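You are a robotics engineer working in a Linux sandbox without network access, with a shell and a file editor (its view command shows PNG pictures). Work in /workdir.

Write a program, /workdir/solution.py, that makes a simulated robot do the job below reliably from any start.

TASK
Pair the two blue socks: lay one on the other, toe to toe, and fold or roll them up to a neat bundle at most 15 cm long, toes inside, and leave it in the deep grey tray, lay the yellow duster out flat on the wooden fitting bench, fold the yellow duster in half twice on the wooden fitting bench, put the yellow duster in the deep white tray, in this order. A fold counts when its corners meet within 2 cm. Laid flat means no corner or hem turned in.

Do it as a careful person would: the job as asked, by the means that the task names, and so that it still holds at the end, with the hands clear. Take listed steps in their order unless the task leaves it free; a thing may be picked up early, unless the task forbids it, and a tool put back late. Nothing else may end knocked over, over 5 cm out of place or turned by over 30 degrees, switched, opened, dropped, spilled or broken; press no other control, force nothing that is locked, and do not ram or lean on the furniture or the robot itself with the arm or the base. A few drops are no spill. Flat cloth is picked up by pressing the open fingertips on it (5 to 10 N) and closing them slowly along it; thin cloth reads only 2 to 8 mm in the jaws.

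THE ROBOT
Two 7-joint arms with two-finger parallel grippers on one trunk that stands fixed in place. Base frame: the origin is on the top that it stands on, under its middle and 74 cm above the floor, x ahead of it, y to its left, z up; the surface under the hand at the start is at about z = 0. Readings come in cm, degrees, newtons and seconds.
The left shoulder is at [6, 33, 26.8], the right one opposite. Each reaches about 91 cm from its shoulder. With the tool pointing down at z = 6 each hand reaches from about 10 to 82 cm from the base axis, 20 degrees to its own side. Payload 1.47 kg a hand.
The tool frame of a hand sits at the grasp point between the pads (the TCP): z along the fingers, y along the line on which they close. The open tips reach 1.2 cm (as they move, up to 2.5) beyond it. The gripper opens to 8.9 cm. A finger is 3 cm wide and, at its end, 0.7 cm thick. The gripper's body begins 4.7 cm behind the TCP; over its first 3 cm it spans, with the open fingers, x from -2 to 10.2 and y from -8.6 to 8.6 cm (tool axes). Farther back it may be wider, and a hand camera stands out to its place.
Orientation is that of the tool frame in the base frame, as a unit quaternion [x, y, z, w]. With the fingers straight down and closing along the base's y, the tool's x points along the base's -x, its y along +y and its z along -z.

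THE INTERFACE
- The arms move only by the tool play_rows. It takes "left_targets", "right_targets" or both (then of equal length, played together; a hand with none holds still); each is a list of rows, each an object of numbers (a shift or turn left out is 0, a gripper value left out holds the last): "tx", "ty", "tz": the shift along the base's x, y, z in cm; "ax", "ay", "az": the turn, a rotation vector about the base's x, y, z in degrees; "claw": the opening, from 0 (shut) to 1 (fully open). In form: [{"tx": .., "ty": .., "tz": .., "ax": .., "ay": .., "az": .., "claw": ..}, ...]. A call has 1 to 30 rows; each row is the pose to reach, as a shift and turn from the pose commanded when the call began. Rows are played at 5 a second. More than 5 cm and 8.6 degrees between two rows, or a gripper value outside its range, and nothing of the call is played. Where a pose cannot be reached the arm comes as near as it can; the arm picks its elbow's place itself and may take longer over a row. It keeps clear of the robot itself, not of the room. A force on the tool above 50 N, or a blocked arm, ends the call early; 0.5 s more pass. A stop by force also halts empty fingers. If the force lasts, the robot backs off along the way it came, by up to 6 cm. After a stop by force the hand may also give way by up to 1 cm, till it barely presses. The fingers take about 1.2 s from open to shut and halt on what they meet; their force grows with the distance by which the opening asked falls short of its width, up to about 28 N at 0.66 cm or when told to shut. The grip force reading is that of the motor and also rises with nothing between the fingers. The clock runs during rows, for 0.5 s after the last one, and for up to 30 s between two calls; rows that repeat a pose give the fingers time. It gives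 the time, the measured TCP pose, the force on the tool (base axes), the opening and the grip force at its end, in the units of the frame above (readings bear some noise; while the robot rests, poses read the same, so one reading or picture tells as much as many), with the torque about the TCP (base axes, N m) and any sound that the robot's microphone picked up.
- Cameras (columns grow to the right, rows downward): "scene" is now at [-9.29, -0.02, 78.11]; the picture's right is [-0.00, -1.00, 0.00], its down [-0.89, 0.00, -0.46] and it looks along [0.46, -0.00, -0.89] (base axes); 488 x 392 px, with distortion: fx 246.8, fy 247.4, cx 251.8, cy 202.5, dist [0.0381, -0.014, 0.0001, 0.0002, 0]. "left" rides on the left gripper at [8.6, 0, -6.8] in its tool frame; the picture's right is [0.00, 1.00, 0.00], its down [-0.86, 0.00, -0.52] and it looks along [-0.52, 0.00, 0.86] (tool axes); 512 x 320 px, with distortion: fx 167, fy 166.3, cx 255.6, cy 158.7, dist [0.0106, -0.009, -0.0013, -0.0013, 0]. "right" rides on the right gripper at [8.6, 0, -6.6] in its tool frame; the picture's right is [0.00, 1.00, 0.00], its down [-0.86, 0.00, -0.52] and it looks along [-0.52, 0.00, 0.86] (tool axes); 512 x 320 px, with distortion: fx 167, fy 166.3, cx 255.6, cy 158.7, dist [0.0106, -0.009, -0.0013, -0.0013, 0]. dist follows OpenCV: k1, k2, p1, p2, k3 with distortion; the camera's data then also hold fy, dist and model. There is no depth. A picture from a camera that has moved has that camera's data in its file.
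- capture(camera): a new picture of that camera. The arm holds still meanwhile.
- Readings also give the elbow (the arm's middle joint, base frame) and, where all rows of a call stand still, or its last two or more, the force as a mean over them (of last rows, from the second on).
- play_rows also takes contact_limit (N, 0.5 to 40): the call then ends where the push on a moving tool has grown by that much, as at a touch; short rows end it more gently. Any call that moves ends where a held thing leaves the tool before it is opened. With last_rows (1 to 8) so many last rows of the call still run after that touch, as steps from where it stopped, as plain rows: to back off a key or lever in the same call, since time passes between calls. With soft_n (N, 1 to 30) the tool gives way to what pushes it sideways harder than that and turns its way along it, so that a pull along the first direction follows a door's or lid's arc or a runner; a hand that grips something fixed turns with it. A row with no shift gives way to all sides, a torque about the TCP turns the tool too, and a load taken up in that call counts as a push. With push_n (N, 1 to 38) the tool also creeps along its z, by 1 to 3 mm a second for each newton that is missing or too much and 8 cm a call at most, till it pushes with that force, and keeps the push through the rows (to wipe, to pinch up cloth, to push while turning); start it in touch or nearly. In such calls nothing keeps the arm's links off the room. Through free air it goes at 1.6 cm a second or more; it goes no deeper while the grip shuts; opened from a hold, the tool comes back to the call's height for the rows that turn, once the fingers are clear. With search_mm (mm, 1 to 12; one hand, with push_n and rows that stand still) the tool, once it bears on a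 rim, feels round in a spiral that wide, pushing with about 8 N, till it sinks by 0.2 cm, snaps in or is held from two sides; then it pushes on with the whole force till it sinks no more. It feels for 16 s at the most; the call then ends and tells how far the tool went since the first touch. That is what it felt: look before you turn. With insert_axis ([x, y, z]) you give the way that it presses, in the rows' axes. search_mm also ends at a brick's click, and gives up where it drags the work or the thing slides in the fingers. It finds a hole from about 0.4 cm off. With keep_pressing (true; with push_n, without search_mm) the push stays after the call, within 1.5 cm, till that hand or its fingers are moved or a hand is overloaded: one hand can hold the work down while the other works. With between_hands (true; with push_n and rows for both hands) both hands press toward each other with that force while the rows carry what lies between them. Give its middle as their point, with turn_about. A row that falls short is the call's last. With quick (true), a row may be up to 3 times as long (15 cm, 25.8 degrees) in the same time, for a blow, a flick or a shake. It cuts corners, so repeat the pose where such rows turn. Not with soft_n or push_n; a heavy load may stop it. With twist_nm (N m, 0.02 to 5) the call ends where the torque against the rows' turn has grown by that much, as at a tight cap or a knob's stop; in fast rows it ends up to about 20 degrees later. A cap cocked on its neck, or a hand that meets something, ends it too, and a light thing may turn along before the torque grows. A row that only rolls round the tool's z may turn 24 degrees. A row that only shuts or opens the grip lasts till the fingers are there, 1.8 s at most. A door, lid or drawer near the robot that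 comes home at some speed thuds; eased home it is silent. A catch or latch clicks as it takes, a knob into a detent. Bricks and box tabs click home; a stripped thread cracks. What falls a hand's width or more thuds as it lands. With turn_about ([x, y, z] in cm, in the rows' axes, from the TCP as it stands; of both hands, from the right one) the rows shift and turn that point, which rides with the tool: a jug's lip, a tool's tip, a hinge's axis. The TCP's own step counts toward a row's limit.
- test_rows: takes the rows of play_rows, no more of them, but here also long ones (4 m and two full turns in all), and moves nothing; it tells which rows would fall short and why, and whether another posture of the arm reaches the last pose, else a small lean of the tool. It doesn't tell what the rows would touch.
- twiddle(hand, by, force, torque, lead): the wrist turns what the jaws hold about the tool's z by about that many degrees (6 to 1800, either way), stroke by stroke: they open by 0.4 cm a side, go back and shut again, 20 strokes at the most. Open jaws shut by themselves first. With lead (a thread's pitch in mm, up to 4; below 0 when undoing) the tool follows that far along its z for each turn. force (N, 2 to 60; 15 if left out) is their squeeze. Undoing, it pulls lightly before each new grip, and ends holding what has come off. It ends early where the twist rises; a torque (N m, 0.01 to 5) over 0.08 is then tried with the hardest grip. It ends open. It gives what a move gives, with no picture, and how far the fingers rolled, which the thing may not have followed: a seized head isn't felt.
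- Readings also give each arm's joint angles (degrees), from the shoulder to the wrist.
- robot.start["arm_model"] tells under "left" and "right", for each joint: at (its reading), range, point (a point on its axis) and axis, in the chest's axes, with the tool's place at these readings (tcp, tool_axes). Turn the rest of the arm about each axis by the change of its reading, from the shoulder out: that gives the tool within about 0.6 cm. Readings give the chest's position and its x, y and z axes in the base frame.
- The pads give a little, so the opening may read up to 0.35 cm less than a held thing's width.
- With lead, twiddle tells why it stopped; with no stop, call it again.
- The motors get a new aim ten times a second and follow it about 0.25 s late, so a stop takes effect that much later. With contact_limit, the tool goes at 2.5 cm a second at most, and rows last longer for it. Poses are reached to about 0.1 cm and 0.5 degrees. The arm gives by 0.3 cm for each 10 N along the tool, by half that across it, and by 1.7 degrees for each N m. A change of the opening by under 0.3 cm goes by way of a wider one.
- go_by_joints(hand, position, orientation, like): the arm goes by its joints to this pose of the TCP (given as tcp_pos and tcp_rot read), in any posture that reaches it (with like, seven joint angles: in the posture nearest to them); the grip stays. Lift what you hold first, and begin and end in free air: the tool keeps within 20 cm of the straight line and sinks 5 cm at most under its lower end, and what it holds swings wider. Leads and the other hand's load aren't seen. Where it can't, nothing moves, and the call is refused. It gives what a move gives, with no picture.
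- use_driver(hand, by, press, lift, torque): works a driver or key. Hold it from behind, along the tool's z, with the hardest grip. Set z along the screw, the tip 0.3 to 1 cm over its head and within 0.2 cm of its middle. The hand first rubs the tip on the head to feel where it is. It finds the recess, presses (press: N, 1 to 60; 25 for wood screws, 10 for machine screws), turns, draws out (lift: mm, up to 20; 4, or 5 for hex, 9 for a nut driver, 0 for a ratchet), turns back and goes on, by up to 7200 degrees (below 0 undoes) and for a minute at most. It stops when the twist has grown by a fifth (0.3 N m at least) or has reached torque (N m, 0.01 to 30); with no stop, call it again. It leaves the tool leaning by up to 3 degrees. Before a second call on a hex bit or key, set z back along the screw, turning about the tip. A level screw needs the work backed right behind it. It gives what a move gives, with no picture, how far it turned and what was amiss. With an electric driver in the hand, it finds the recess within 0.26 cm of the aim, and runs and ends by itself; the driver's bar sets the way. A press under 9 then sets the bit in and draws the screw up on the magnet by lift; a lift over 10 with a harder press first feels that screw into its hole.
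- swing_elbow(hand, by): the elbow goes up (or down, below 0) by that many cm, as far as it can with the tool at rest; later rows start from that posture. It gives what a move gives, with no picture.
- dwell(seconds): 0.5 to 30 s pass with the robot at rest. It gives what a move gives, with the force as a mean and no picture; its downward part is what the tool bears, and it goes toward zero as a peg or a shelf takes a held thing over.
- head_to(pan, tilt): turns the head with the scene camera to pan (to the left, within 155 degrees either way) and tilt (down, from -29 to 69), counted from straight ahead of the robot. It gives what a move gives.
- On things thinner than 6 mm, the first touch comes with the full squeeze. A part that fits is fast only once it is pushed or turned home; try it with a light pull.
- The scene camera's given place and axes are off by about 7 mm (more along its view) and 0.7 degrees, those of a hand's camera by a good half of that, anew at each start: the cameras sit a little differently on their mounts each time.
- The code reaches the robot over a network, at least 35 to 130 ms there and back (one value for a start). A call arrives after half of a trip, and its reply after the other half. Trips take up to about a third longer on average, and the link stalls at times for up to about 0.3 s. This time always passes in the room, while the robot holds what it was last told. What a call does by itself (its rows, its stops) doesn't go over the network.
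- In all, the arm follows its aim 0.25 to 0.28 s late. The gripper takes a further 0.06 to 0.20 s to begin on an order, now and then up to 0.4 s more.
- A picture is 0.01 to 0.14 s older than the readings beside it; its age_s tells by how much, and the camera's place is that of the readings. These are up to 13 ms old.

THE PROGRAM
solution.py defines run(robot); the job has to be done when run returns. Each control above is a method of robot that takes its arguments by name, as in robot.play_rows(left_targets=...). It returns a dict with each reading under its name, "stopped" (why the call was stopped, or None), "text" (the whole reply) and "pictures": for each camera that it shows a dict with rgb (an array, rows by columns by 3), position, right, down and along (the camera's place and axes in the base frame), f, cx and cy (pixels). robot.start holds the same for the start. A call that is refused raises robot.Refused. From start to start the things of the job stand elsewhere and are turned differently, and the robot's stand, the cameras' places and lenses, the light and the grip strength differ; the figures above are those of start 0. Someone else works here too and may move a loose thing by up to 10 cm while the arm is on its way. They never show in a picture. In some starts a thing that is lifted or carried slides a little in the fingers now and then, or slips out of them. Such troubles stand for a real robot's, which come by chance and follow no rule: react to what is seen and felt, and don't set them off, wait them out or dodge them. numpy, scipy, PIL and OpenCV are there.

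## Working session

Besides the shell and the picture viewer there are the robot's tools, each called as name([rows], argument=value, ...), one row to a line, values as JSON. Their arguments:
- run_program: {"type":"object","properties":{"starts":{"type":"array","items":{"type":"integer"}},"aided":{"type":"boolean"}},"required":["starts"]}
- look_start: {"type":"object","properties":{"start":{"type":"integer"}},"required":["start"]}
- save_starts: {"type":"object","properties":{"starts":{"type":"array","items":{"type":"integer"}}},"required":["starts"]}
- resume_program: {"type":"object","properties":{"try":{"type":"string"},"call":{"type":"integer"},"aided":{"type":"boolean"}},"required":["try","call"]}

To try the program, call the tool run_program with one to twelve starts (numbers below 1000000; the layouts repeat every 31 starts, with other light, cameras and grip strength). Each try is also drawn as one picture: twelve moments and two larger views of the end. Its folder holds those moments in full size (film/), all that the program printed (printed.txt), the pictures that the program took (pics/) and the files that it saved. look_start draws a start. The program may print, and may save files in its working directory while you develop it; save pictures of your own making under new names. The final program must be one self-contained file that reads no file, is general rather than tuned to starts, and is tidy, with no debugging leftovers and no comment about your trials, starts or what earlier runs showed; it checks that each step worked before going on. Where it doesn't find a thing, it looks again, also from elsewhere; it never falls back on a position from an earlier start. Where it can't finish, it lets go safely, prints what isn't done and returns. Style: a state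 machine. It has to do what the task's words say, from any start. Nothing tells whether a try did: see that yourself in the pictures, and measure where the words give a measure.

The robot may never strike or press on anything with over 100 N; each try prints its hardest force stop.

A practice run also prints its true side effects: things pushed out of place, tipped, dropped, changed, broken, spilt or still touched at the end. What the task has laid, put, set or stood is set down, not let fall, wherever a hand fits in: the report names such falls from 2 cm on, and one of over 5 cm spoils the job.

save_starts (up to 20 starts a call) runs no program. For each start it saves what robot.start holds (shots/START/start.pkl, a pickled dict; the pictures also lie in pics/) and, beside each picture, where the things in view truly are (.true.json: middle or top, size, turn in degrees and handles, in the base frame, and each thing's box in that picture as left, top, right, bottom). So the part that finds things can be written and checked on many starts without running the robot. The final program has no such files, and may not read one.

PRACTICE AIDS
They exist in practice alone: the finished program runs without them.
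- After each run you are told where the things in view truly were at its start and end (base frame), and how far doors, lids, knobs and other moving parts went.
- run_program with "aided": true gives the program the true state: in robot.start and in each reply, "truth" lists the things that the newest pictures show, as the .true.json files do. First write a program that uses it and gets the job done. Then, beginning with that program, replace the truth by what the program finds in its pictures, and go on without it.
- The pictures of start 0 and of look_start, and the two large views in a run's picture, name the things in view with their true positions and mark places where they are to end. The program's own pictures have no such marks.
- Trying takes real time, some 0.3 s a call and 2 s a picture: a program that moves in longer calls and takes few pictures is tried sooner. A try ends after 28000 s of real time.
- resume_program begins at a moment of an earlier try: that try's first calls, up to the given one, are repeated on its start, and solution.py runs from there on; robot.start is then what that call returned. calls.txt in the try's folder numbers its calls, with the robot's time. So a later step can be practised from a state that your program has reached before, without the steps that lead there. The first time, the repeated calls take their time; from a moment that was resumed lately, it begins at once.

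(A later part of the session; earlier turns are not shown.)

```bash
cd /workdir; ls; wc -l src/*.py dev/*.py; cat src/a_geometry.py
```

```text
__pycache__
dev
pics
runs
shots
solution.py
src
src_v1
start0
view
   290 src/a_geometry.py
   341 src/b_vision.py
   265 src/c_arms.py
   253 src/d_plans.py
   269 src/e_job.py
   113 dev/base.py
    66 dev/calib_fit.py
    22 dev/cam.py
    83 dev/d1.py
    82 dev/d2.py
    38 dev/drive.py
    18 dev/e1.py
     8 dev/e10.py
    28 dev/e11.py
    14 dev/e12.py
     2 dev/e13.py
    24 dev/e14.py
    28 dev/e2.py
     6 dev/e3.py
    57 dev/e4.py
    37 dev/e5.py
    34 dev/e6.py
   104 dev/e7.py
     7 dev/e8.py
    54 dev/e9.py
    18 dev/fake.py
    17 dev/kin.py
    22 dev/lay.py
    16 dev/lays.py
    34 dev/rep.py
    19 dev/sheet.py
    29 dev/t1.py
    46 dev/tail.py
    13 dev/v_all.py
     7 dev/v_lays.py
    12 dev/v_look.py
    15 dev/v_sites.py
    22 dev/v_socks.py
  2513 total
"""Pairs the blue socks and puts them in the grey tray, then lays out the yellow duster, folds it
twice and puts it in the white tray.

Lengths are in cm and angles in degrees, in the robot's base frame; the bench top is at z = 0.
"""
from dataclasses import dataclass, field, replace
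from itertools import chain, permutations, product, repeat

import cv2
import numpy as np
from scipy import ndimage
from scipy.optimize import least_squares
from scipy.spatial.transform import Rotation

HANDS = ("left", "right")
OTHER = {"left": "right", "right": "left"}
SHOULDER = {"left": np.array([6.0, 33.0, 26.8]), "right": np.array([6.0, -33.0, 26.8])}
OPEN = 8.89                 # widest opening of the jaws
CAMERA_IN_TOOL = np.array([8.6, 0.0, -6.7])
CAMERA_AXES = np.array([[0.0, 1.0, 0.0], [-0.855, 0.0, -0.518], [-0.518, 0.0, 0.855]])     # right, down, along
UPPER_ARM, FOREARM = 29.8, 35.1
ELBOW_SET = 10.2            # angle from the upper arm's axis forward to the elbow
FOREARM_SET = 12.75         # angle from the line between elbow and wrist down to the forearm's axis
HAND_LENGTH = 27.2          # from the shut fingertips back to the wrist
WRIST_OFFSET = 7.6          # from the tool's axis across to the wrist joint
WRIST_SPAN = (14.0, 63.4)   # usable distances of the wrist joint from the shoulder
SHELF_HEIGHT, SHELF_DEPTH = 63.0, 24.0      # of the shelf on the wall behind the bench
ARM_BASE, MAST = 8.5, 4.0   # radii of the arms' bases and of the head's mast
ROLL_LIMIT = 160.0          # of the camera's heading, from straight away from the shoulder
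SIGN = {"left": 1.0, "right": -1.0}
CLEAR = 11.0                # height at which the fingertips pass over everything on the bench


class Setback(Exception):
    """A step went wrong in a way that a new look and another attempt may mend."""


class NoWay(Setback):
    """The robot refused a move; nothing has moved."""


# --------------------------------------------------------------------------------------------
# Plane geometry and poses
# --------------------------------------------------------------------------------------------

def unit(angle):
    return np.stack([np.cos(np.radians(angle)), np.sin(np.radians(angle))], -1)


def heading(v):
    return np.degrees(np.arctan2(v[..., 1], v[..., 0]))


def wrap(angle, around=0.0, period=360.0):
    return (angle - around + period / 2) % period - period / 2 + around


def norm(v):
    return np.linalg.norm(v, axis=-1)


def direction(v):
    return v / np.maximum(norm(v), 1e-9)[..., None]


def left_of(v):
    return np.stack([-v[..., 1], v[..., 0]], -1)


def dot(a, b):
    return (a * b).sum(axis=-1)


def cross(a, b):
    return a[..., 0] * b[..., 1] - a[..., 1] * b[..., 0]


def turned(v, angle):
    c, s = unit(angle)
    return np.asarray(v) @ np.array([[c, s], [-s, c]])


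def fit_line(points):
    """Middle and direction of the best line through points, pointing from the first to the last."""
    middle = points.mean(axis=0)
    along = np.linalg.svd(points - middle, full_matrices=False)[2][0]
    return middle, along if along @ (points[-1] - points[0]) >= 0 else -along


def meet(a, b):
    """Where two lines, each given as (point, direction), cross."""
    slope = cross(a[1], b[1])
    return a[0] + a[1] * cross(b[0] - a[0], b[1]) / (slope if abs(slope) > 1e-6 else 1e-6)


def finger_length(opening):
    """How far the fingertips reach beyond the TCP: they swing forward as they close."""
    return 5.5 * np.sqrt(1 - (0.6448 - (OPEN - opening) / 11) ** 2) - 3.0


@dataclass
class Pose:
    """A hand's pose: where its fingertips are, the heading of its camera side (the jaws close
    across that), and the heading and angle by which the fingers lean from straight down."""
    xy: np.ndarray
    z: float
    turn: float
    lean: np.ndarray = field(default_factory=lambda: np.zeros(2))

    def rotation(self):
        tilt = Rotation.from_rotvec([self.lean[1], -self.lean[0], 0.0], degrees=True)
        return tilt * Rotation.from_euler("yz", [180.0, self.turn - 180.0], degrees=True)

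    def tcp(self, opening):
        return np.r_[self.xy, self.z] - self.rotation().apply([0.0, 0.0, finger_length(opening)])

    def toward(self, other, share):
        return Pose(self.xy + (other.xy - self.xy) * share, self.z + (other.z - self.z) * share,
                    self.turn + (other.turn - self.turn) * share, self.lean + (other.lean - self.lean) * share)

    def at(self, index):
        """One pose out of a pose whose fields are arrays."""
        shape = np.broadcast_shapes(self.xy.shape[:-1], np.shape(self.z), np.shape(self.turn))
        xy, lean = (np.broadcast_to(v, shape + (2,))[index] for v in (self.xy, self.lean))
        return Pose(xy, *(float(np.broadcast_to(v, shape)[index]) for v in (self.z, self.turn)), lean)

    def shifted(self, by=(0.0, 0.0), up=0.0):
        return replace(self, xy=self.xy + by, z=self.z + up)

    @staticmethod
    def stacked(poses):
        return Pose(*(np.array([getattr(pose, name) for pose in poses]) for name in ("xy", "z", "turn", "lean")))

    @staticmethod
    def of_joints(hand, joints):
        """The poses of an arm with its elbow straight up, for rows of joint angles."""
        bearing, upper, fore = -SIGN[hand] * joints[:, 0], joints[:, 1], joints[:, 1] + joints[:, 3]
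        fingers = fore + joints[:, 5]
        rise, reach = (UPPER_ARM * unit(upper + ELBOW_SET) + FOREARM * unit(fore - FOREARM_SET)
                       + WRIST_OFFSET * unit(fingers - 90) + HAND_LENGTH * unit(fingers)).T
        return Pose(SHOULDER[hand][:2] + unit(bearing) * reach[:, None], SHOULDER[hand][2] + rise,
                    bearing + SIGN[hand] * joints[:, 6], unit(bearing) * (180 - fingers)[:, None])

    @staticmethod
    def of_tool(tcp, rotation, opening):
        fingers = rotation.apply([0.0, 0.0, 1.0])
        lean = direction(fingers[:2]) * np.degrees(np.arccos(np.clip(-fingers[2], -1, 1)))
        upright = Rotation.from_rotvec([-lean[1], lean[0], 0.0], degrees=True) * rotation
        tip = tcp + fingers * finger_length(opening)
        return Pose(tip[:2], float(tip[2]), heading(upright.apply([1.0, 0.0, 0.0])), lean)


@dataclass
class Box:
    """A rectangle on the bench."""
    centre: np.ndarray
    angle: float
    size: np.ndarray

    def local(self, xy):
        return turned(xy - self.centre, -self.angle)

    def distance(self, xy):
        """How far points are outside it; below zero inside."""
        beyond = np.abs(self.local(xy)) - self.size / 2
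        return norm(np.maximum(beyond, 0.0)) + np.minimum(beyond.max(axis=-1), 0.0)

    def corners(self):
        return self.centre + turned(np.array([[1, 1], [-1, 1], [-1, -1], [1, -1]]) * self.size / 2, self.angle)

    @staticmethod
    def around(points):
        """The least rectangle round points, with its long side first."""
        centre, size, angle = cv2.minAreaRect(np.asarray(points, np.float32))
        return Box(np.array(centre), angle + 90 * (size[0] < size[1]), np.array(sorted(size, reverse=True)))


class Balls:
    """Balls that cover something. Their centres may have leading axes, for many places at once."""

    def __init__(self, centres, radii):
        self.centres, self.radii = np.asarray(centres, float), np.asarray(radii, float)

    def gap(self, other):
        apart = norm(self.centres[..., :, None, :] - other.centres[..., None, :, :])
        return (apart - self.radii[:, None] - other.radii).min(axis=(-1, -2))


class Arm(Balls):
    """An arm at a pose, with its elbow straight up. The pose's fields may be arrays."""
    RADII = np.array([8.8, 6.5, 6.5, 5.0, 6.0, 5.5, 10.5, 7.5, 4.5, 5.0, 5.0])
    TOPS = np.array([8.8, 6.0, 6.0, 4.7, 6.0, 5.0, 5.3, 5.3, 4.5, 5.0, 5.0])     # how far each part rises over its middle
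    HAND = slice(-3, None)

    def __init__(self, hand, pose):
        def raised(xy, z):
            xy, z = np.broadcast_arrays(xy, np.asarray(z)[..., None])
            return np.concatenate([xy, z[..., :1]], -1)

        def slope_of(v):
            return np.degrees(np.arctan2(dot(v, outward), v[..., 2]))

        def sloping(angle):
            return raised(outward[..., :2] * unit(angle)[..., 1:], unit(angle)[..., 0])

        shoulder, tilt = SHOULDER[hand], unit(norm(pose.lean))
        fingers = raised(direction(pose.lean) * tilt[..., 1:], -tilt[..., 0])
        tip = raised(pose.xy, pose.z)
        flange, body = tip - HAND_LENGTH * fingers, tip - 9.5 * fingers
        outward = raised(direction((flange - shoulder)[..., :2]), 0.0)
        wrist = flange - WRIST_OFFSET * direction(outward - fingers * dot(outward, fingers)[..., None])
        span = norm(wrist - shoulder)
        bend = np.arccos(np.clip((UPPER_ARM ** 2 + span ** 2 - FOREARM ** 2) / (2 * UPPER_ARM * span), -1, 1))
        upper = slope_of(wrist - shoulder) - np.degrees(bend) - ELBOW_SET
        elbow = shoulder + UPPER_ARM * sloping(upper + ELBOW_SET)
        fore = slope_of(wrist - elbow) + FOREARM_SET
        camera, across = raised(unit(pose.turn), 0.0), raised(unit(pose.turn + 90), 0.0)
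        parts = [shoulder + 15.5 * sloping(upper), *(elbow + raised(side * left_of(outward), 0.0) for side in (-7.0, 1.5)),
                 *(wrist - length * sloping(fore) for length in (28.0, 21.0, 11.0)), wrist, flange,
                 body + 8.6 * camera, body + 3.0 * across, body - 3.0 * across]
        super().__init__(np.stack(np.broadcast_arrays(*parts), -2), self.RADII)
        self.roll = pose.turn - heading(outward)
        self.joints = (-SIGN[hand] * heading(outward), upper, 0.0, fore - upper, 0.0, slope_of(fingers) % 360 - fore, SIGN[hand] * self.roll)
        self.limits = np.minimum(np.minimum(span - WRIST_SPAN[0], WRIST_SPAN[1] - span), (ROLL_LIMIT - np.abs(self.roll)) / 3)


class Room:
    """The bench, the walls that may stand along it, the trays on it and where an idle hand waits."""

    def __init__(self, bench):
        self.bench = bench
        self.trays = {}
        normals = unit(bench.angle + np.arange(4) * 90.0)
        offsets = normals @ bench.centre + np.tile(bench.size / 2, 2)
        back = 1 if offsets[1] > offsets[3] else 3
        right_end = 0 if normals[0, 1] < normals[2, 1] else 2
        self.wall_normals = normals[[back, right_end]]
        self.wall_offsets = np.maximum(offsets[[back, right_end]], self.wall_normals @ SHOULDER["right"][:2] + Arm.RADII[0] + 0.7)
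        self.home = {hand: self.farthest_aside(hand) for hand in HANDS}

    def farthest_aside(self, hand):
        bearing, reach = (v.ravel() for v in np.meshgrid(SIGN[hand] * np.arange(-45.0, 61.0, 5.0), np.arange(29.0, 56.0, 2.0)))
        poses = Pose(SHOULDER[hand][:2] + reach[:, None] * unit(bearing), CLEAR, bearing)
        return poses.at(np.argmax(SIGN[hand] * poses.xy[:, 1] - reach + 30 * np.minimum(self.margin(hand, poses), 1.0)))

    def off_obstacles(self, xy):
        """How far points of the bench top are from the trays and the robot's own feet."""
        feet = [norm(xy - foot[:2]) - 7.5 for foot in (*SHOULDER.values(), np.zeros(2))]
        return np.min(feet + [tray.distance(xy) for tray in self.trays.values()], axis=0)

    def free(self, xy):
        """How far points are inside the clear part of the bench top."""
        return np.minimum(-self.bench.distance(xy), self.off_obstacles(xy))

    def off_walls(self, arm):
        """How far an arm is from the walls and the shelf. The narrow room under the shelf counts threefold."""
        gaps = self.wall_offsets - arm.centres[..., :2] @ self.wall_normals.T - arm.radii[:, None]
        under_shelf = np.maximum(SHELF_HEIGHT - arm.centres[..., 2] - arm.TOPS, gaps[..., 0] - SHELF_DEPTH)
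        return np.minimum(gaps.min(axis=-1), 3 * under_shelf).min(axis=-1)

    def margin(self, hand, pose, alone=False):
        """The room, in cm, that an arm has left at poses to its own limits, the robot and the walls,
        and when it works alone also to the other arm at home."""
        arm = Arm(hand, pose)
        xy = arm.centres[..., :2]
        off_bases = [(norm(xy - base[:2]) - ARM_BASE - arm.radii)[..., Arm.HAND].min(axis=-1) for base in SHOULDER.values()]
        margin = np.min([arm.limits, self.off_walls(arm), (norm(xy) - MAST - arm.radii).min(axis=-1), *off_bases], axis=0)
        return np.minimum(margin, arm.gap(Arm(OTHER[hand], self.home[OTHER[hand]]))) if alone else margin

    def leaning(self, hand, pose, alone=False):
        """The least extra lean, away from the shoulder or toward it, that brings poses within
        reach, and the margin that they have with it."""
        outward = direction(pose.xy - SHOULDER[hand][:2])
        best_lean, best = pose.lean + 0 * outward, self.margin(hand, pose, alone)
        for extra in np.outer(np.arange(5.0, 46.0, 5.0), (1, -1)).ravel():
            if np.all(best >= 0):
                break
            lean = pose.lean + outward * extra
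            margin = self.margin(hand, replace(pose, lean=lean), alone)
            better = (best < 0) & (margin > best + 0.2) & (norm(lean) <= 55)
            best_lean, best = np.where(better[..., None], lean, best_lean), np.where(better, margin, best)
        return best_lean, best

    def within_reach(self, hand, pose):
        return replace(pose, lean=self.leaning(hand, pose)[0])


def unwound(hand, pose):
    """The same pose with its turn counted so that the wrist is not rolled past its stop."""
    return replace(pose, turn=pose.turn + wrap(Arm(hand, pose).roll) - Arm(hand, pose).roll)
```

```bash
cd /workdir; cat src/b_vision.py
```

```text
# --------------------------------------------------------------------------------------------
# Pictures
# --------------------------------------------------------------------------------------------

BENCH_SIZE = np.array([134.0, 78.0])
TRAY_SIDE, TRAY_HEIGHT, TRAY_FLOOR = 20.0, 4.6, 0.4
WOOD = np.array([1.21, 1.0, 0.733])     # the bench's red, green and blue in neutral light


class Grid:
    """A square raster on a level plane; rows run along x and columns along y."""

    def __init__(self, centre, half, cell):
        self.cell = cell
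        self.origin = np.asarray(centre, float) - half
        steps = np.arange(int(2 * half / cell) + 1) * cell
        self.points = np.stack(np.meshgrid(self.origin[0] + steps, self.origin[1] + steps, indexing="ij"), -1)

    def sample(self, values, xy, outside=0.0):
        index = np.moveaxis((np.asarray(xy, float) - self.origin) / self.cell, -1, 0)
        flat = ndimage.map_coordinates(values.astype(np.float32), index.reshape(2, -1), order=1, cval=outside)
        return flat.reshape(index.shape[1:])

    def blobs(self, mask, least_area):
        """The connected parts of a mask, largest first."""
        labels, count = ndimage.label(mask)
        areas = np.bincount(labels.ravel(), minlength=count + 1)[1:] * self.cell ** 2
        return [labels == i + 1 for i in np.argsort(-areas) if areas[i] >= least_area]

    def outline(self, mask, spacing):
        """Evenly spaced points anticlockwise round a blob."""
        contours = cv2.findContours(mask.astype(np.uint8), cv2.RETR_EXTERNAL, cv2.CHAIN_APPROX_NONE)[0]
        points = self.origin + max(contours, key=len)[:, 0, ::-1] * self.cell
        points = ndimage.gaussian_filter1d(points, 1.2, axis=0, mode="wrap")
        if cross(points, np.roll(points, -1, axis=0)).sum() < 0:
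            points = points[::-1]
        loop = np.vstack([points, points[:1]])
        run = np.r_[0.0, np.cumsum(norm(np.diff(loop, axis=0)))]
        marks = np.linspace(0, run[-1], max(int(run[-1] / spacing), 8), endpoint=False)
        return np.stack([np.interp(marks, run, loop[:, k]) for k in range(2)], -1)


class View:
    """One picture with the place of its camera."""

    def __init__(self, picture):
        self.rgb = np.asarray(picture["rgb"], np.float32)
        self.position = np.array(picture["position"], float)
        self.axes = np.array([picture["right"], picture["down"], picture["along"]], float)
        self.focal = np.array([picture["f"], picture.get("fy", picture["f"])], float)
        self.middle = np.array([picture["cx"], picture["cy"]], float)
        self.lens = np.array(picture.get("dist", np.zeros(5)), float)
        self.blocked = np.zeros(self.rgb.shape[:2], bool)

    def project(self, points):
        local = (np.asarray(points, float) - self.position) @ self.axes.T
        depth = np.maximum(local[..., 2], 1e-3)
        x, y = local[..., 0] / depth, local[..., 1] / depth
        k1, k2, p1, p2, k3 = self.lens
        r2 = np.minimum(x * x + y * y, 4.5)
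        gain = 1 + r2 * (k1 + r2 * (k2 + r2 * k3))
        bent = np.stack([x * gain + 2 * p1 * x * y + p2 * (r2 + 2 * x * x),
                         y * gain + p1 * (r2 + 2 * y * y) + 2 * p2 * x * y], -1)
        return np.where(local[..., 2:] > 0.5, np.clip(bent * self.focal + self.middle, -1e4, 1e4), -1e4)

    def from_above(self, grid, z):
        """The colours of a level plane as seen from above, and where that plane is in view."""
        points = np.dstack([grid.points, np.full(grid.points.shape[:2], z)])
        pixels = self.project(points).astype(np.float32)
        colours = cv2.remap(cv2.GaussianBlur(self.rgb, (0, 0), 0.6), pixels, None, cv2.INTER_LINEAR)
        seen = cv2.remap((~self.blocked).astype(np.float32), pixels, None, cv2.INTER_LINEAR) > 0.99
        return colours + 4.0, seen

    def balance(self, bench):
        """Takes the colour cast out of the picture, judged by the bench's wood."""
        grid = Grid(bench.centre, 80.0, 1.0)
        colours, seen = self.from_above(grid, 0.0)
        tint = colours / colours[..., 1:2] / WOOD
        wood = seen & (bench.distance(grid.points) < -2.0) & (np.abs(np.log(tint)) < [0.13, 1.0, 0.2]).all(axis=-1)
        if wood.sum() > 100:
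            self.rgb = ((self.rgb + 4.0) / np.median(tint[wood], axis=0) - 4.0).astype(np.float32)

    def block(self, balls):
        """Marks the parts of the picture that balls cover."""
        canvas = self.blocked.astype(np.uint8)
        for centre, radius in zip(balls.centres, balls.radii):
            ray = direction(centre - self.position)
            side = direction(np.cross(ray, self.axes[1]))
            pixels = self.project(centre + 1.05 * radius * unit(np.arange(0.0, 360.0, 30.0)) @ [side, np.cross(ray, side)])
            if pixels.min() > -1e4:
                cv2.fillConvexPoly(canvas, cv2.convexHull(pixels.round().astype(np.int32)), 1)
        self.blocked = canvas > 0

    def block_fingers(self, tcp, rotation, opening):
        """Marks the parts of a hand camera's picture that its own gripper covers."""
        canvas = np.zeros(self.blocked.shape, np.uint8)
        end = finger_length(opening)
        for side in (-1, 1):
            corners = [[x, side * (opening / 2 + y), z] for x in (-1.7, 1.7)
                       for y, z in ((-0.15, end + 0.15), (1.1, end + 0.15), (-0.3, -4.7), (4.4, -4.7), (2.0, end - 2.5))]
            pixels = self.project(tcp + rotation.apply(corners))
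            cv2.fillConvexPoly(canvas, cv2.convexHull(pixels.round().astype(np.int32)), 1)
        canvas[int(self.project(tcp + rotation.apply([2.0, 0.0, -4.4]))[1]):] = 1
        self.blocked = canvas > 0

    def mount_error(self, tcp, rotation):
        """How far a hand camera sits from its given place, in tool axes, judged by where its open
        fingertips appear. None if they do not stand out from what is behind them."""
        def expected(error):
            marks = []
            for side in (-1, 1):
                near = self.project(tcp + rotation.apply([1.43, side * (OPEN / 2 + 0.49), 1.2] - error))
                far = self.project(tcp + rotation.apply([-1.0, side * OPEN / 2, 1.2] - error))
                marks += [near[0], near[1], far[0]]
            return np.array(marks)

        found = []
        for side, (u, v, _) in zip((-1, 1), expected(np.zeros(3)).round().astype(int).reshape(2, 3)):
            window = cv2.GaussianBlur(self.rgb[v - 16:v + 44, u - 28:u + 28].max(axis=2), (0, 0), 0.6)
            window = cv2.resize(window, None, fx=4, fy=4, interpolation=cv2.INTER_CUBIC)
            dark, light = np.percentile(window, [12, 60])
            labels, _ = ndimage.label(window < (dark + light) / 2)
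            if light < 1.6 * dark or not labels[-1].any():
                return None
            rows, columns = np.nonzero(labels == np.bincount(labels[-1])[1:].argmax() + 1)
            innermost = columns.max() + 1 if side < 0 else columns.min()
            found += [(columns[rows < rows.min() + 10].mean() + 0.5) / 4 + u - 28.5,
                      rows.min() / 4 + v - 16.5, innermost / 4 + u - 28.5]
        fit = least_squares(lambda error: expected(error) - found, np.zeros(3))
        return fit.x if np.abs(fit.fun).max() < 1.5 and norm(fit.x) < 2.0 else None


def is_yellow(colours):
    red, green, blue = np.moveaxis(colours, -1, 0)
    fair = (green > 1.9 * blue) & (red < 1.55 * green) & (red > green) & (red > 35)
    return ndimage.binary_propagation(fair & (green > 2.25 * blue), mask=fair)


def is_blue(colours):
    red, green, blue = np.moveaxis(colours, -1, 0)
    sure = (blue > 1.42 * red) & (blue > 1.17 * green) & (blue > 30)
    sure = ndimage.binary_opening(sure, iterations=2)
    return ndimage.binary_dilation(sure, iterations=4, mask=blue > red)


@dataclass
class Corner:
    """A corner of an outline."""
    xy: np.ndarray
    inward: np.ndarray      # along its bisector
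    angle: float
    legs: tuple             # how far the outline runs straight before and after it
    blunt: float            # how far the outline stays from the point
    index: int

    def quality(self):
        """Near 1 for a sharp right angle with straight sides, as a cloth's own corner has."""
        sides = np.clip(np.array(self.legs) / 6.0, 0.0, 1.0) ** 0.7
        return float(np.exp(-((self.angle - 88) / 20) ** 2 - (max(self.blunt - 0.3, 0.0) / 0.45) ** 2) * sides.prod())


class Shape:
    """A patch of cloth as seen from above."""
    SPACING = 0.2

    def __init__(self, grid, mask, seen):
        self.grid, self.mask = grid, ndimage.binary_fill_holes(mask)
        self.points = grid.points[self.mask]
        self.area = len(self.points) * grid.cell ** 2
        self.centre = self.points.mean(axis=0)
        self.outline = grid.outline(self.mask, self.SPACING)
        self.unseen = grid.sample(ndimage.binary_erosion(seen, iterations=3), self.outline) < 0.5
        self.whole = not self.unseen.any()
        self.box = Box.around(self.outline)

    def arc(self, index, start, end):
        """The outline from start to end cm after the point with this index."""
        first, last = round(start / self.SPACING), round(end / self.SPACING)
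        step = 1 if last >= first else -1
        return self.outline[(index + np.arange(first, last + step, step)) % len(self.outline)]

    def straight_run(self, index, sign):
        length = 2.0
        while length < 40:
            points = self.arc(index, sign * 0.7, sign * (length + 0.5))
            middle, along = fit_line(points)
            if np.abs(cross(points - middle, along)).max() > 0.2 + 0.01 * length:
                break
            length += 0.5
        return length

    def corners(self, widest=140.0):
        span = round(1.8 / self.SPACING)
        before = np.roll(self.outline, span, axis=0) - self.outline
        after = np.roll(self.outline, -span, axis=0) - self.outline
        angles = np.degrees(np.arctan2(cross(after, before), (after * before).sum(axis=1))) % 360
        sharpest = angles == ndimage.minimum_filter1d(angles, 2 * span + 1, mode="wrap")
        hidden = ndimage.maximum_filter1d(self.unseen.astype(int), 2 * span + 1, mode="wrap") > 0
        found = []
        for i in np.nonzero(sharpest & (angles < widest) & ~hidden)[0]:
            legs = [self.straight_run(i, sign) for sign in (-1, 1)]
            back, ahead = (fit_line(self.arc(i, sign * 0.7, sign * min(max(leg - 0.5, 2.0), 4.5)))
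                           for sign, leg in zip((-1, 1), legs))
            point = meet(back, ahead)
            blunt = float(norm(self.arc(i, -1.5, 1.5) - point).min())
            found.append(Corner(point if blunt < 0.7 else self.outline[i], direction(back[1] + ahead[1]),
                                (heading(back[1]) - heading(ahead[1])) % 360, tuple(legs), blunt, int(i)))
        return found


def cloth_in(view, colour, around, z=0.3, half=34.0, least_area=25.0):
    """The patches of a colour within a square on the bench, largest first."""
    grid = Grid(around, half, 0.1)
    colours, seen = view.from_above(grid, z)
    return [Shape(grid, blob, seen) for blob in grid.blobs(colour(colours) & seen, least_area)]


def shift_since(shape, view, colour, near):
    """How far a shape's outline round a point is out in a newer picture; None if it is not there."""
    grid = Grid(near, 9.0, 0.1)
    colours, seen = view.from_above(grid, 0.3)
    mask = ndimage.binary_opening(colour(colours) & seen, iterations=2)
    distance = ndimage.distance_transform_edt(~(mask & ndimage.binary_dilation(seen & ~mask))) * grid.cell
    points = shape.outline[norm(shape.outline - near) < norm(shape.outline - near).min() + 3.5]
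    points = points[grid.sample(ndimage.binary_erosion(seen, iterations=6), points) > 0.5]
    if len(points) < 10 or not mask.any():
        return None
    shifts = Grid(np.zeros(2), 1.5, 0.1).points.reshape(-1, 2)
    misfit = np.minimum(grid.sample(distance, points + shifts[:, None], 1.0), 1.0).mean(axis=1)
    best = (misfit + 0.06 * norm(shifts)).argmin()
    return shifts[best] if misfit[best] < 0.5 else None


def square_corners(shape):
    """The corners, in order, of a patch that has four square corners and straight sides; else None."""
    corners = sorted(sorted(shape.corners(), key=Corner.quality)[-4:], key=lambda corner: corner.index)
    if not shape.whole or len(corners) < 4 or min(corner.quality() for corner in corners) < 0.45:
        return None
    points = np.array([corner.xy for corner in corners])
    sides = np.roll(points, -1, axis=0) - points
    dents = cross(direction(sides)[:, None], shape.outline - points[:, None]).min(axis=0)
    return corners if np.abs(dents).max() < 1.3 else None


class Sock:
    """The middle line of a sock, or of two that lie on each other: from the toe by the bend to the cuff."""

    def __init__(self, shape, toward_cuff=None):
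        self.shape, box = shape, shape.box
        along, across = box.local(shape.points).T
        marks = np.linspace(-1, 1, 15) * max(box.size[0] / 2 - 5.0, 1.0)
        slices = [across[np.abs(along - mark) < 0.5] for mark in marks]
        line = box.centre + turned(np.c_[marks, [piece.mean() for piece in slices]], box.angle)
        halves = fit_line(line[5::-1]), fit_line(line[-6:])
        self.bend = meet(*halves) if abs(cross(halves[0][1], halves[1][1])) > 0.4 else line[7]
        ends = []
        for _, outward in halves:
            out = (shape.points - self.bend) @ outward
            blunt = np.sum(out > out.max() - 2.5) if toward_cuff is None else outward @ toward_cuff
            ends.append((blunt, outward, self.bend + outward * out.max()))
        (_, self.foot, self.toe), (_, self.leg, self.cuff) = sorted(ends, key=lambda end: end[0])
        self.chord = direction(self.cuff - self.toe)
        self.heel_side = np.sign(cross(self.chord, self.bend - self.toe))      # 1 on the chord's left
        self.length = norm(self.toe - self.bend) + norm(self.cuff - self.bend)
        self.width = max(np.ptp(piece) for piece in slices)

    def on_foot(self, back, aside):
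        """The point that lies so far back from the toe, and so far from the middle line toward the sole."""
        return self.toe - self.foot * back - left_of(self.foot) * self.heel_side * aside


class Surfaces:
    """Where a level plane in a picture shows cloth, wood, or something grey or white."""

    def __init__(self, view, grid, z):
        colours, seen = view.from_above(grid, z)
        self.cloth = seen & (is_yellow(colours) | is_blue(colours))
        bare = seen & ~self.cloth & (colours.max(axis=-1) > 30)
        self.warmth = np.log(colours[..., 0] / colours[..., 2])
        self.brightness = colours[..., 1]
        self.wood = bare & (self.warmth > np.percentile(np.r_[self.warmth[bare], 0.5], 88) - 0.3)
        self.plain = bare & ~self.wood


def bench_in(views):
    """The rectangle of the wooden top that the robot stands on, from the head's pictures. It is
    fitted to the wood's edges together with the error in the camera's mounting."""
    grid = Grid((20.0, 10.0), 115.0, 0.5)
    woods = [ndimage.binary_opening(Surfaces(view, grid, 0.0).wood, iterations=3) for view in views]
    parts = grid.blobs(ndimage.binary_dilation(np.any(woods, axis=0), iterations=4), 3000.0)
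    if not parts:
        return None
    rough = Box.around(grid.points[parts[0] & np.any(woods, axis=0)])
    rays = []
    for view, wood in zip(views, woods):
        edge = grid.points[ndimage.binary_dilation(~wood) & wood & ndimage.binary_erosion(view.from_above(grid, 0.0)[1], iterations=3)]
        edge = edge[np.abs(rough.distance(edge)) < 9.0][::3]
        rays.append((np.c_[edge, np.zeros(len(edge))] - view.position) @ view.axes.T)

    def misfit(x, tolerance):
        bench, shift, twist = Box(x[:2], x[2], BENCH_SIZE), x[3:6], Rotation.from_rotvec(x[6:], degrees=True)
        parts = [x[3:] * tolerance * 0.4] * 8
        for view, local in zip(views, rays):
            origin, ray = view.position + shift @ view.axes, twist.apply(local) @ view.axes
            parts.append(bench.distance(origin[:2] - ray[:, :2] * origin[2] / ray[:, 2:]))
        return np.concatenate(parts)

    x = np.r_[rough.centre, rough.angle, np.zeros(6)]
    for tolerance in (4.0, 2.0, 1.0):
        x = least_squares(misfit, x, loss="arctan", f_scale=tolerance, args=(tolerance,)).x
    return Box(x[:2], x[2], BENCH_SIZE)


def trays_in(view, bench, around):
    """The trays that a hand's picture shows near a point, each as (how white it is, its rim)."""
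    grid = Grid(around, 42.0, 0.4)
    rim, foot = Surfaces(view, grid, TRAY_HEIGHT), Surfaces(view, grid, 0.0)
    on_bench = bench.distance(grid.points) < 1.0
    plain = rim.plain & on_bench & ~foot.wood
    inside = (plain - 3.0 * rim.wood - 0.7 * foot.wood - 1.0 * ~on_bench).astype(np.float32)
    outside = (rim.wood | foot.wood).astype(np.float32)
    offsets, trays = Grid(np.zeros(2), 18.0, grid.cell).points, []
    for _ in range(2):
        fits = []
        for angle in np.arange(0.0, 90.0, 2.5):
            beyond = Box(np.zeros(2), angle, np.full(2, TRAY_SIDE)).distance(offsets)
            score = sum(cv2.filter2D(values, -1, part.astype(np.float32), borderType=cv2.BORDER_CONSTANT)
                        for values, part in ((inside, beyond < 0), (outside, (beyond >= 0) & (beyond < 1.6))))
            fits.append((score.max(), Box(grid.points.reshape(-1, 2)[score.argmax()], angle, np.full(2, TRAY_SIDE))))
        tray = max(fits, key=lambda fit: fit[0])[1]
        within = tray.distance(grid.points) < -0.5
        if plain[within].mean() < 0.5 or rim.wood[within].mean() > 0.05:
            break
        near, floor = rim.wood & (tray.distance(grid.points) < 12.0), plain & (tray.distance(grid.points) < -2.0)
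        brighter = np.percentile(rim.brightness[floor], 70) / np.median(rim.brightness[near])
        warmer = np.median(rim.warmth[floor]) - np.median(rim.warmth[near])
        trays.append(((brighter - 1.28) / 0.2 + (warmer + 0.51) / 0.05, tray))
        inside[within] = -3.0
    return trays
```

```bash
cd /workdir; cat src/c_arms.py
```

```text
# --------------------------------------------------------------------------------------------
# Arms
# --------------------------------------------------------------------------------------------

class Arms:
    """Moves, pinches and looks with either hand or both. Paths are given as {hand: [Pose, ...]}."""

    def __init__(self, robot):
        self.robot = robot
        self.room = None
        self.reading = robot.start
        self.aim = {hand: self.measured(hand) for hand in HANDS}
        self.turn = {hand: self.turn_by_joints(hand) for hand in HANDS}
        self.opening = {hand: OPEN for hand in HANDS}
        self.mount_errors = {hand: [] for hand in HANDS}

    def measured(self, hand):
        return np.array(self.reading[hand + "_tcp_pos"], float), Rotation.from_quat(self.reading[hand + "_tcp_rot"])

    def joints(self, hand):
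        return np.array(self.reading[hand + "_joint angles"], float)

    def turn_by_joints(self, hand):
        """Roughly the hand's turn, counted the way that its wrist is wound."""
        outward = heading(self.measured(hand)[0][:2] - SHOULDER[hand][:2])
        return outward + self.joints(hand)[6] * SIGN[hand]

    def force(self, hand):
        return np.array(self.reading.get(hand + "_mean force", self.reading[hand + "_ft_force"]), float)

    def width(self, hand):
        return float(self.reading[hand + "_gripper_width"])

    def pose(self, hand):
        pose = Pose.of_tool(*self.aim[hand], self.opening[hand])
        return replace(pose, turn=wrap(pose.turn, self.turn[hand]))

    def move(self, control, goals, **arguments):
        """Calls one of the robot's controls and returns why it stopped short of the goals, if it did."""
        try:
            self.reading = control(**arguments)
        except self.robot.Refused as refusal:
            raise NoWay(f"a move was refused: {refusal}")
        stopped = self.reading["stopped"]
        for hand, goal in goals.items():
            position, rotation = self.measured(hand)
            miss = norm(position - goal.tcp(self.opening[hand]))
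            if stopped or miss > 0.8 or np.degrees((rotation * goal.rotation().inv()).magnitude()) > 3:
                self.aim[hand], self.turn[hand] = (position, rotation), self.turn_by_joints(hand)
            else:
                self.aim[hand], self.turn[hand] = (goal.tcp(self.opening[hand]), goal.rotation()), goal.turn
            if miss > 2.0 and not stopped:
                stopped = f"the {hand} hand fell short"
        return stopped

    def play(self, rows, openings=None, **options):
        """Plays rows of poses, as many for each hand, with the jaws' opening for each row if it is to
        change. Returns why they were stopped, if they were."""
        def row(hand, pose, opening):
            position, rotation = self.aim[hand]
            values = (*(pose.tcp(opening) - position), *(pose.rotation() * rotation.inv()).as_rotvec(degrees=True), opening / OPEN)
            return dict(zip(("tx", "ty", "tz", "ax", "ay", "az", "claw"), map(float, values)))

        rows = {hand: list(zip(poses, repeat(self.opening[hand]) if openings is None else openings)) for hand, poses in rows.items()}
        for first in range(0, len(next(iter(rows.values()))), 30):
            part = {hand: steps[first:first + 30] for hand, steps in rows.items()}
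            targets = {hand + "_targets": [row(hand, *step) for step in steps] for hand, steps in part.items()}
            self.opening.update({hand: steps[-1][1] for hand, steps in part.items()})
            stopped = self.move(self.robot.play_rows, {hand: steps[-1][0] for hand, steps in part.items()}, **targets, **options)
            if stopped:
                return stopped
        return None

    def rows_along(self, paths, step):
        rows = {hand: [] for hand in paths}
        last = {hand: self.pose(hand) for hand in paths}
        for goals in zip(*paths.values()):
            goals = dict(zip(paths, goals))
            count = 1
            for hand, goal in goals.items():
                swing = np.hypot(goal.turn - last[hand].turn, norm(goal.lean - last[hand].lean))
                way = norm(goal.tcp(0.0) - last[hand].tcp(0.0))
                count = max(count, int(np.ceil(way / step)), int(np.ceil(swing / 7.8)))
            for hand, goal in goals.items():
                rows[hand] += [last[hand].toward(goal, k / count) for k in range(1, count + 1)]
            last = goals
        return rows

    def glide(self, paths, step=4.4, opening=None):
        """Moves through the poses, step cm a row at most. Both hands pass their poses together."""
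        if opening is not None:
            self.opening.update({hand: opening for hand in paths})
        paths = {hand: [self.room.within_reach(hand, pose) for pose in path] for hand, path in paths.items()}
        for hand, path in paths.items():
            self.check_walls(hand, Pose.stacked(path))
        stopped = self.play(self.rows_along(paths, step))
        if stopped:
            raise Setback(stopped)

    def feel(self, goals, step, force):
        """Moves toward the goals until a hand meets that much resistance; tells whether one did."""
        stopped = self.play(self.rows_along({hand: [goal] for hand, goal in goals.items()}, step), contact_limit=force)
        if stopped and "as much as was asked" not in stopped:
            raise Setback(stopped)
        return bool(stopped)

    def swing(self, hand, goal):
        """Goes to a pose by the joints, which also sets the elbow straight up."""
        self.check_walls(hand, self.swept(hand, self.pose(hand), goal))
        stopped = self.move(self.robot.go_by_joints, {hand: goal}, hand=hand, position=goal.tcp(self.opening[hand]).tolist(),
                            orientation=goal.rotation().as_quat().tolist(), like=[float(q) for q in Arm(hand, goal).joints])
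        if stopped:
            raise Setback(stopped)

    @staticmethod
    def swept(hand, start, goal):
        """The poses that a move by the joints passes."""
        return Pose.of_joints(hand, np.linspace(Arm(hand, start).joints, Arm(hand, goal).joints, 9))

    def check_walls(self, hand, poses):
        if self.room.off_walls(Arm(hand, poses)).min() < min(self.room.off_walls(Arm(hand, self.pose(hand))), 0.0) - 1.5:
            raise NoWay(f"the {hand} arm would touch a wall")

    def route(self, hand, goal, other_pose):
        """The way to a goal, direct or by one pose between, that keeps most clear, and how cramped it is."""
        start, base, other = self.pose(hand), SHOULDER[hand][:2], Arm(OTHER[hand], other_pose)
        start = replace(start, z=max(start.z, CLEAR))

        def cramped(a, b):
            poses = self.swept(hand, a, b)
            bow = np.hypot(norm(poses.xy - np.linspace(*poses.xy[[0, -1]], 9)), poses.z - np.linspace(*poses.z[[0, -1]], 9))
            gaps = Arm(hand, poses).gap(other)[1:]
            lacks = (0.5 - self.room.margin(hand, poses)[1:-1], 2.5 - gaps, (8.0 - gaps) / 30, (bow - 16.0) / 2, CLEAR - 2.0 - poses.z)
            return sum(np.maximum(lack, 0.0).sum() for lack in lacks) + norm(a.xy - b.xy) / 100

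        ways = [(cramped(start, goal), [goal])]
        for share in (0.0, 0.5, 1.0) if ways[0][0] > 1.0 else ():
            bearing = (1 - share) * heading(start.xy - base) + share * heading(goal.xy - base)
            roll = (Arm(hand, start).roll + Arm(hand, goal).roll) / 2
            for reach in (29.0, 37.0, 45.0, 53.0, 61.0):
                between = Pose(base + unit(bearing) * reach, CLEAR, bearing + roll)
                stop = 1.0 + max(0.5 - self.room.margin(hand, between), 0.0)
                ways.append((stop + cramped(start, between) + cramped(between, goal), [between, goal]))
        return min(ways, key=lambda way: way[0])

    def travel(self, goals, opening=None):
        """Takes hands through free air to their goals, one after the other, and an idle hand home."""
        goals = {hand: self.room.within_reach(hand, replace(goal, z=max(goal.z, CLEAR))) for hand, goal in goals.items()}
        jaws = {hand: opening if opening is not None and hand in goals else self.opening[hand] for hand in HANDS}
        goals = {**self.room.home, **goals}
        now = {hand: self.pose(hand) for hand in HANDS}
        rising = {hand: [replace(now[hand], z=max(now[hand].z, CLEAR))] for hand in HANDS
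                  if now[hand].z < CLEAR - 1.0 or jaws[hand] != self.opening[hand]}
        if rising:
            self.opening.update(jaws)
            self.glide(rising)
        orders = sorted(OTHER.items(), key=lambda order: self.route(order[0], goals[order[0]], now[order[1]])[0]
                        + self.route(order[1], goals[order[1]], goals[order[0]])[0])
        for order in orders:
            try:
                for hand in order:
                    if len(self.rows_along({hand: [goals[hand]]}, 0.5)[hand]) > 1 or abs(self.joints(hand)[2]) > 15:
                        for pose in self.route(hand, goals[hand], self.pose(OTHER[hand]))[1]:
                            self.swing(hand, pose)
                return
            except NoWay:
                continue
        for hand in orders[0]:
            self.glide({hand: self.route(hand, goals[hand], self.pose(OTHER[hand]))[1]})

    def straighten(self, hand):
        """Brings an arm out of whatever posture it has: low into the nearest roomy place, then elbow up."""
        now = self.pose(hand)
        xy = Grid(now.xy, 36.0, 3.0).points.reshape(-1, 2)
        bearing = heading(xy - SHOULDER[hand][:2])
        places = Pose(xy, CLEAR + 3.0, bearing + np.clip(now.turn - bearing, 10 - ROLL_LIMIT, ROLL_LIMIT - 10))
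        room = np.minimum(self.room.margin(hand, places), Arm(hand, places).gap(Arm(OTHER[hand], self.pose(OTHER[hand]))))
        place = places.at(np.argmax(np.minimum(room, 2.0) - norm(xy - now.xy) / 20))
        self.glide({hand: [place]})
        if Arm(hand, place).centres[2, 2] > self.reading[hand + "_elbow"][2] + 1.0:
            self.move(self.robot.swing_elbow, {}, hand=hand, by=20.0)
        self.swing(hand, place)

    def set_jaws(self, poses, opening, rest=1):
        """Slowly opens or closes the jaws with the fingertips kept at their height, then rests for some rows."""
        now = min(max(self.width(hand) for hand in poses), OPEN)
        openings = [*np.linspace(now, opening, 2 + int(abs(opening - now) / 0.9)), *[opening] * rest]
        stopped = self.play({hand: [pose] * len(openings) for hand, pose in poses.items()}, openings)
        if stopped:
            raise Setback(stopped)

    def pinch(self, grips, top=1.0, press=0.45):
        """Presses the open fingertips on cloth that is no higher than top and closes them along it."""
        self.glide({hand: [replace(grip, z=top + 0.3)] for hand, grip in grips.items()}, 3.0)
        pressed = {}
        for hand, grip in grips.items():
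            self.feel({hand: replace(grip, z=-0.3)}, 0.4, 3.5)
            surface = Pose.of_tool(*self.measured(hand), self.opening[hand]).z
            pressed[hand] = replace(grip, z=max(surface - press, 0.03))
        self.set_jaws(pressed, 0.0, rest=2)
        self.check_hold(grips)

    def check_hold(self, hands):
        for hand in hands:
            if self.width(hand) < 0.15:
                raise Setback(f"the {hand} hand holds nothing")

    def let_go(self, hands, opening=3.0, wipe=None):
        """Opens the jaws and rises, first sliding by the shift that wipe gives for a hand."""
        poses = {hand: self.pose(hand) for hand in hands}
        self.set_jaws(poses, opening)
        if wipe:
            poses = {hand: pose.shifted(wipe[hand]) for hand, pose in poses.items()}
            self.glide({hand: [pose] for hand, pose in poses.items()}, 1.2)
        self.glide({hand: [pose.shifted(up=3), pose.shifted(up=8)] for hand, pose in poses.items()}, 2.7)

    def scene(self, pan, tilt=66.0):
        self.move(self.robot.head_to, {}, pan=pan, tilt=tilt)
        return self.picture("scene")

    def picture(self, camera):
        view = View(self.robot.capture(camera=camera)["pictures"][camera])
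        if camera != "scene":
            self.correct(view, camera)
            view.block(Arm(OTHER[camera], self.pose(OTHER[camera])))
            for base in SHOULDER.values():
                view.block(Balls([[*base[:2], z] for z in (3, 9, 15, 21, 27)], [6.0, 6.0, 6.5, 8.5, 10.0]))
        if self.room:
            view.balance(self.room.bench)
        return view

    def correct(self, view, hand):
        tcp, rotation = self.measured(hand)
        if self.width(hand) > OPEN - 0.1:
            error = view.mount_error(tcp, rotation)
            if error is not None:
                self.mount_errors[hand].append(error)
        if self.mount_errors[hand]:
            view.position = view.position + rotation.apply(np.median(self.mount_errors[hand], axis=0))
        view.block_fingers(tcp, rotation, self.width(hand))

    def lookout(self, box, hands):
        """A hand and a pose from which its camera has a box on the bench in view, clear of its fingers."""
        options, marks = [], np.c_[box.corners(), np.zeros(4)]
        for hand, height, slant, roll in product(hands, (36.0, 44.0), (0, 8, -8, 16, -16, 24, -24, 32), np.arange(-135.0, 136.0, 22.5)):
            now, outward = self.pose(hand), direction(box.centre - SHOULDER[hand][:2])
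            turn = heading(outward) + roll
            pose = Pose(np.zeros(2), 0.0, turn, unit(turn) * 13.0 + outward * slant)
            camera = np.r_[box.centre - outward * height * np.tan(np.radians(slant)), height]
            tip = camera - pose.tcp(OPEN) - pose.rotation().apply(CAMERA_IN_TOOL)
            pose = replace(pose, xy=tip[:2], z=tip[2])
            right, down, along = CAMERA_AXES @ pose.rotation().inv().apply(marks - camera).T
            cut = np.max([np.abs(right) - 1.4 * along, -down - 0.88 * along, down - 0.13 * along, np.zeros(4)])
            cost = (cut + height / 8 + abs(slant) / 4 + abs(turn - now.turn) / 90 + norm(pose.xy - now.xy) / 40
                    - 100 * min(self.room.margin(hand, pose, alone=True), 0.5))
            options.append((cost, hand, pose))
        return min(options, key=lambda option: option[0])[1:]

    def look(self, box, hands=HANDS):
        """A picture of a part of the bench from above."""
        hand, pose = self.lookout(box, hands)
        self.travel({hand: pose}, OPEN)
        return self.picture(hand)
```

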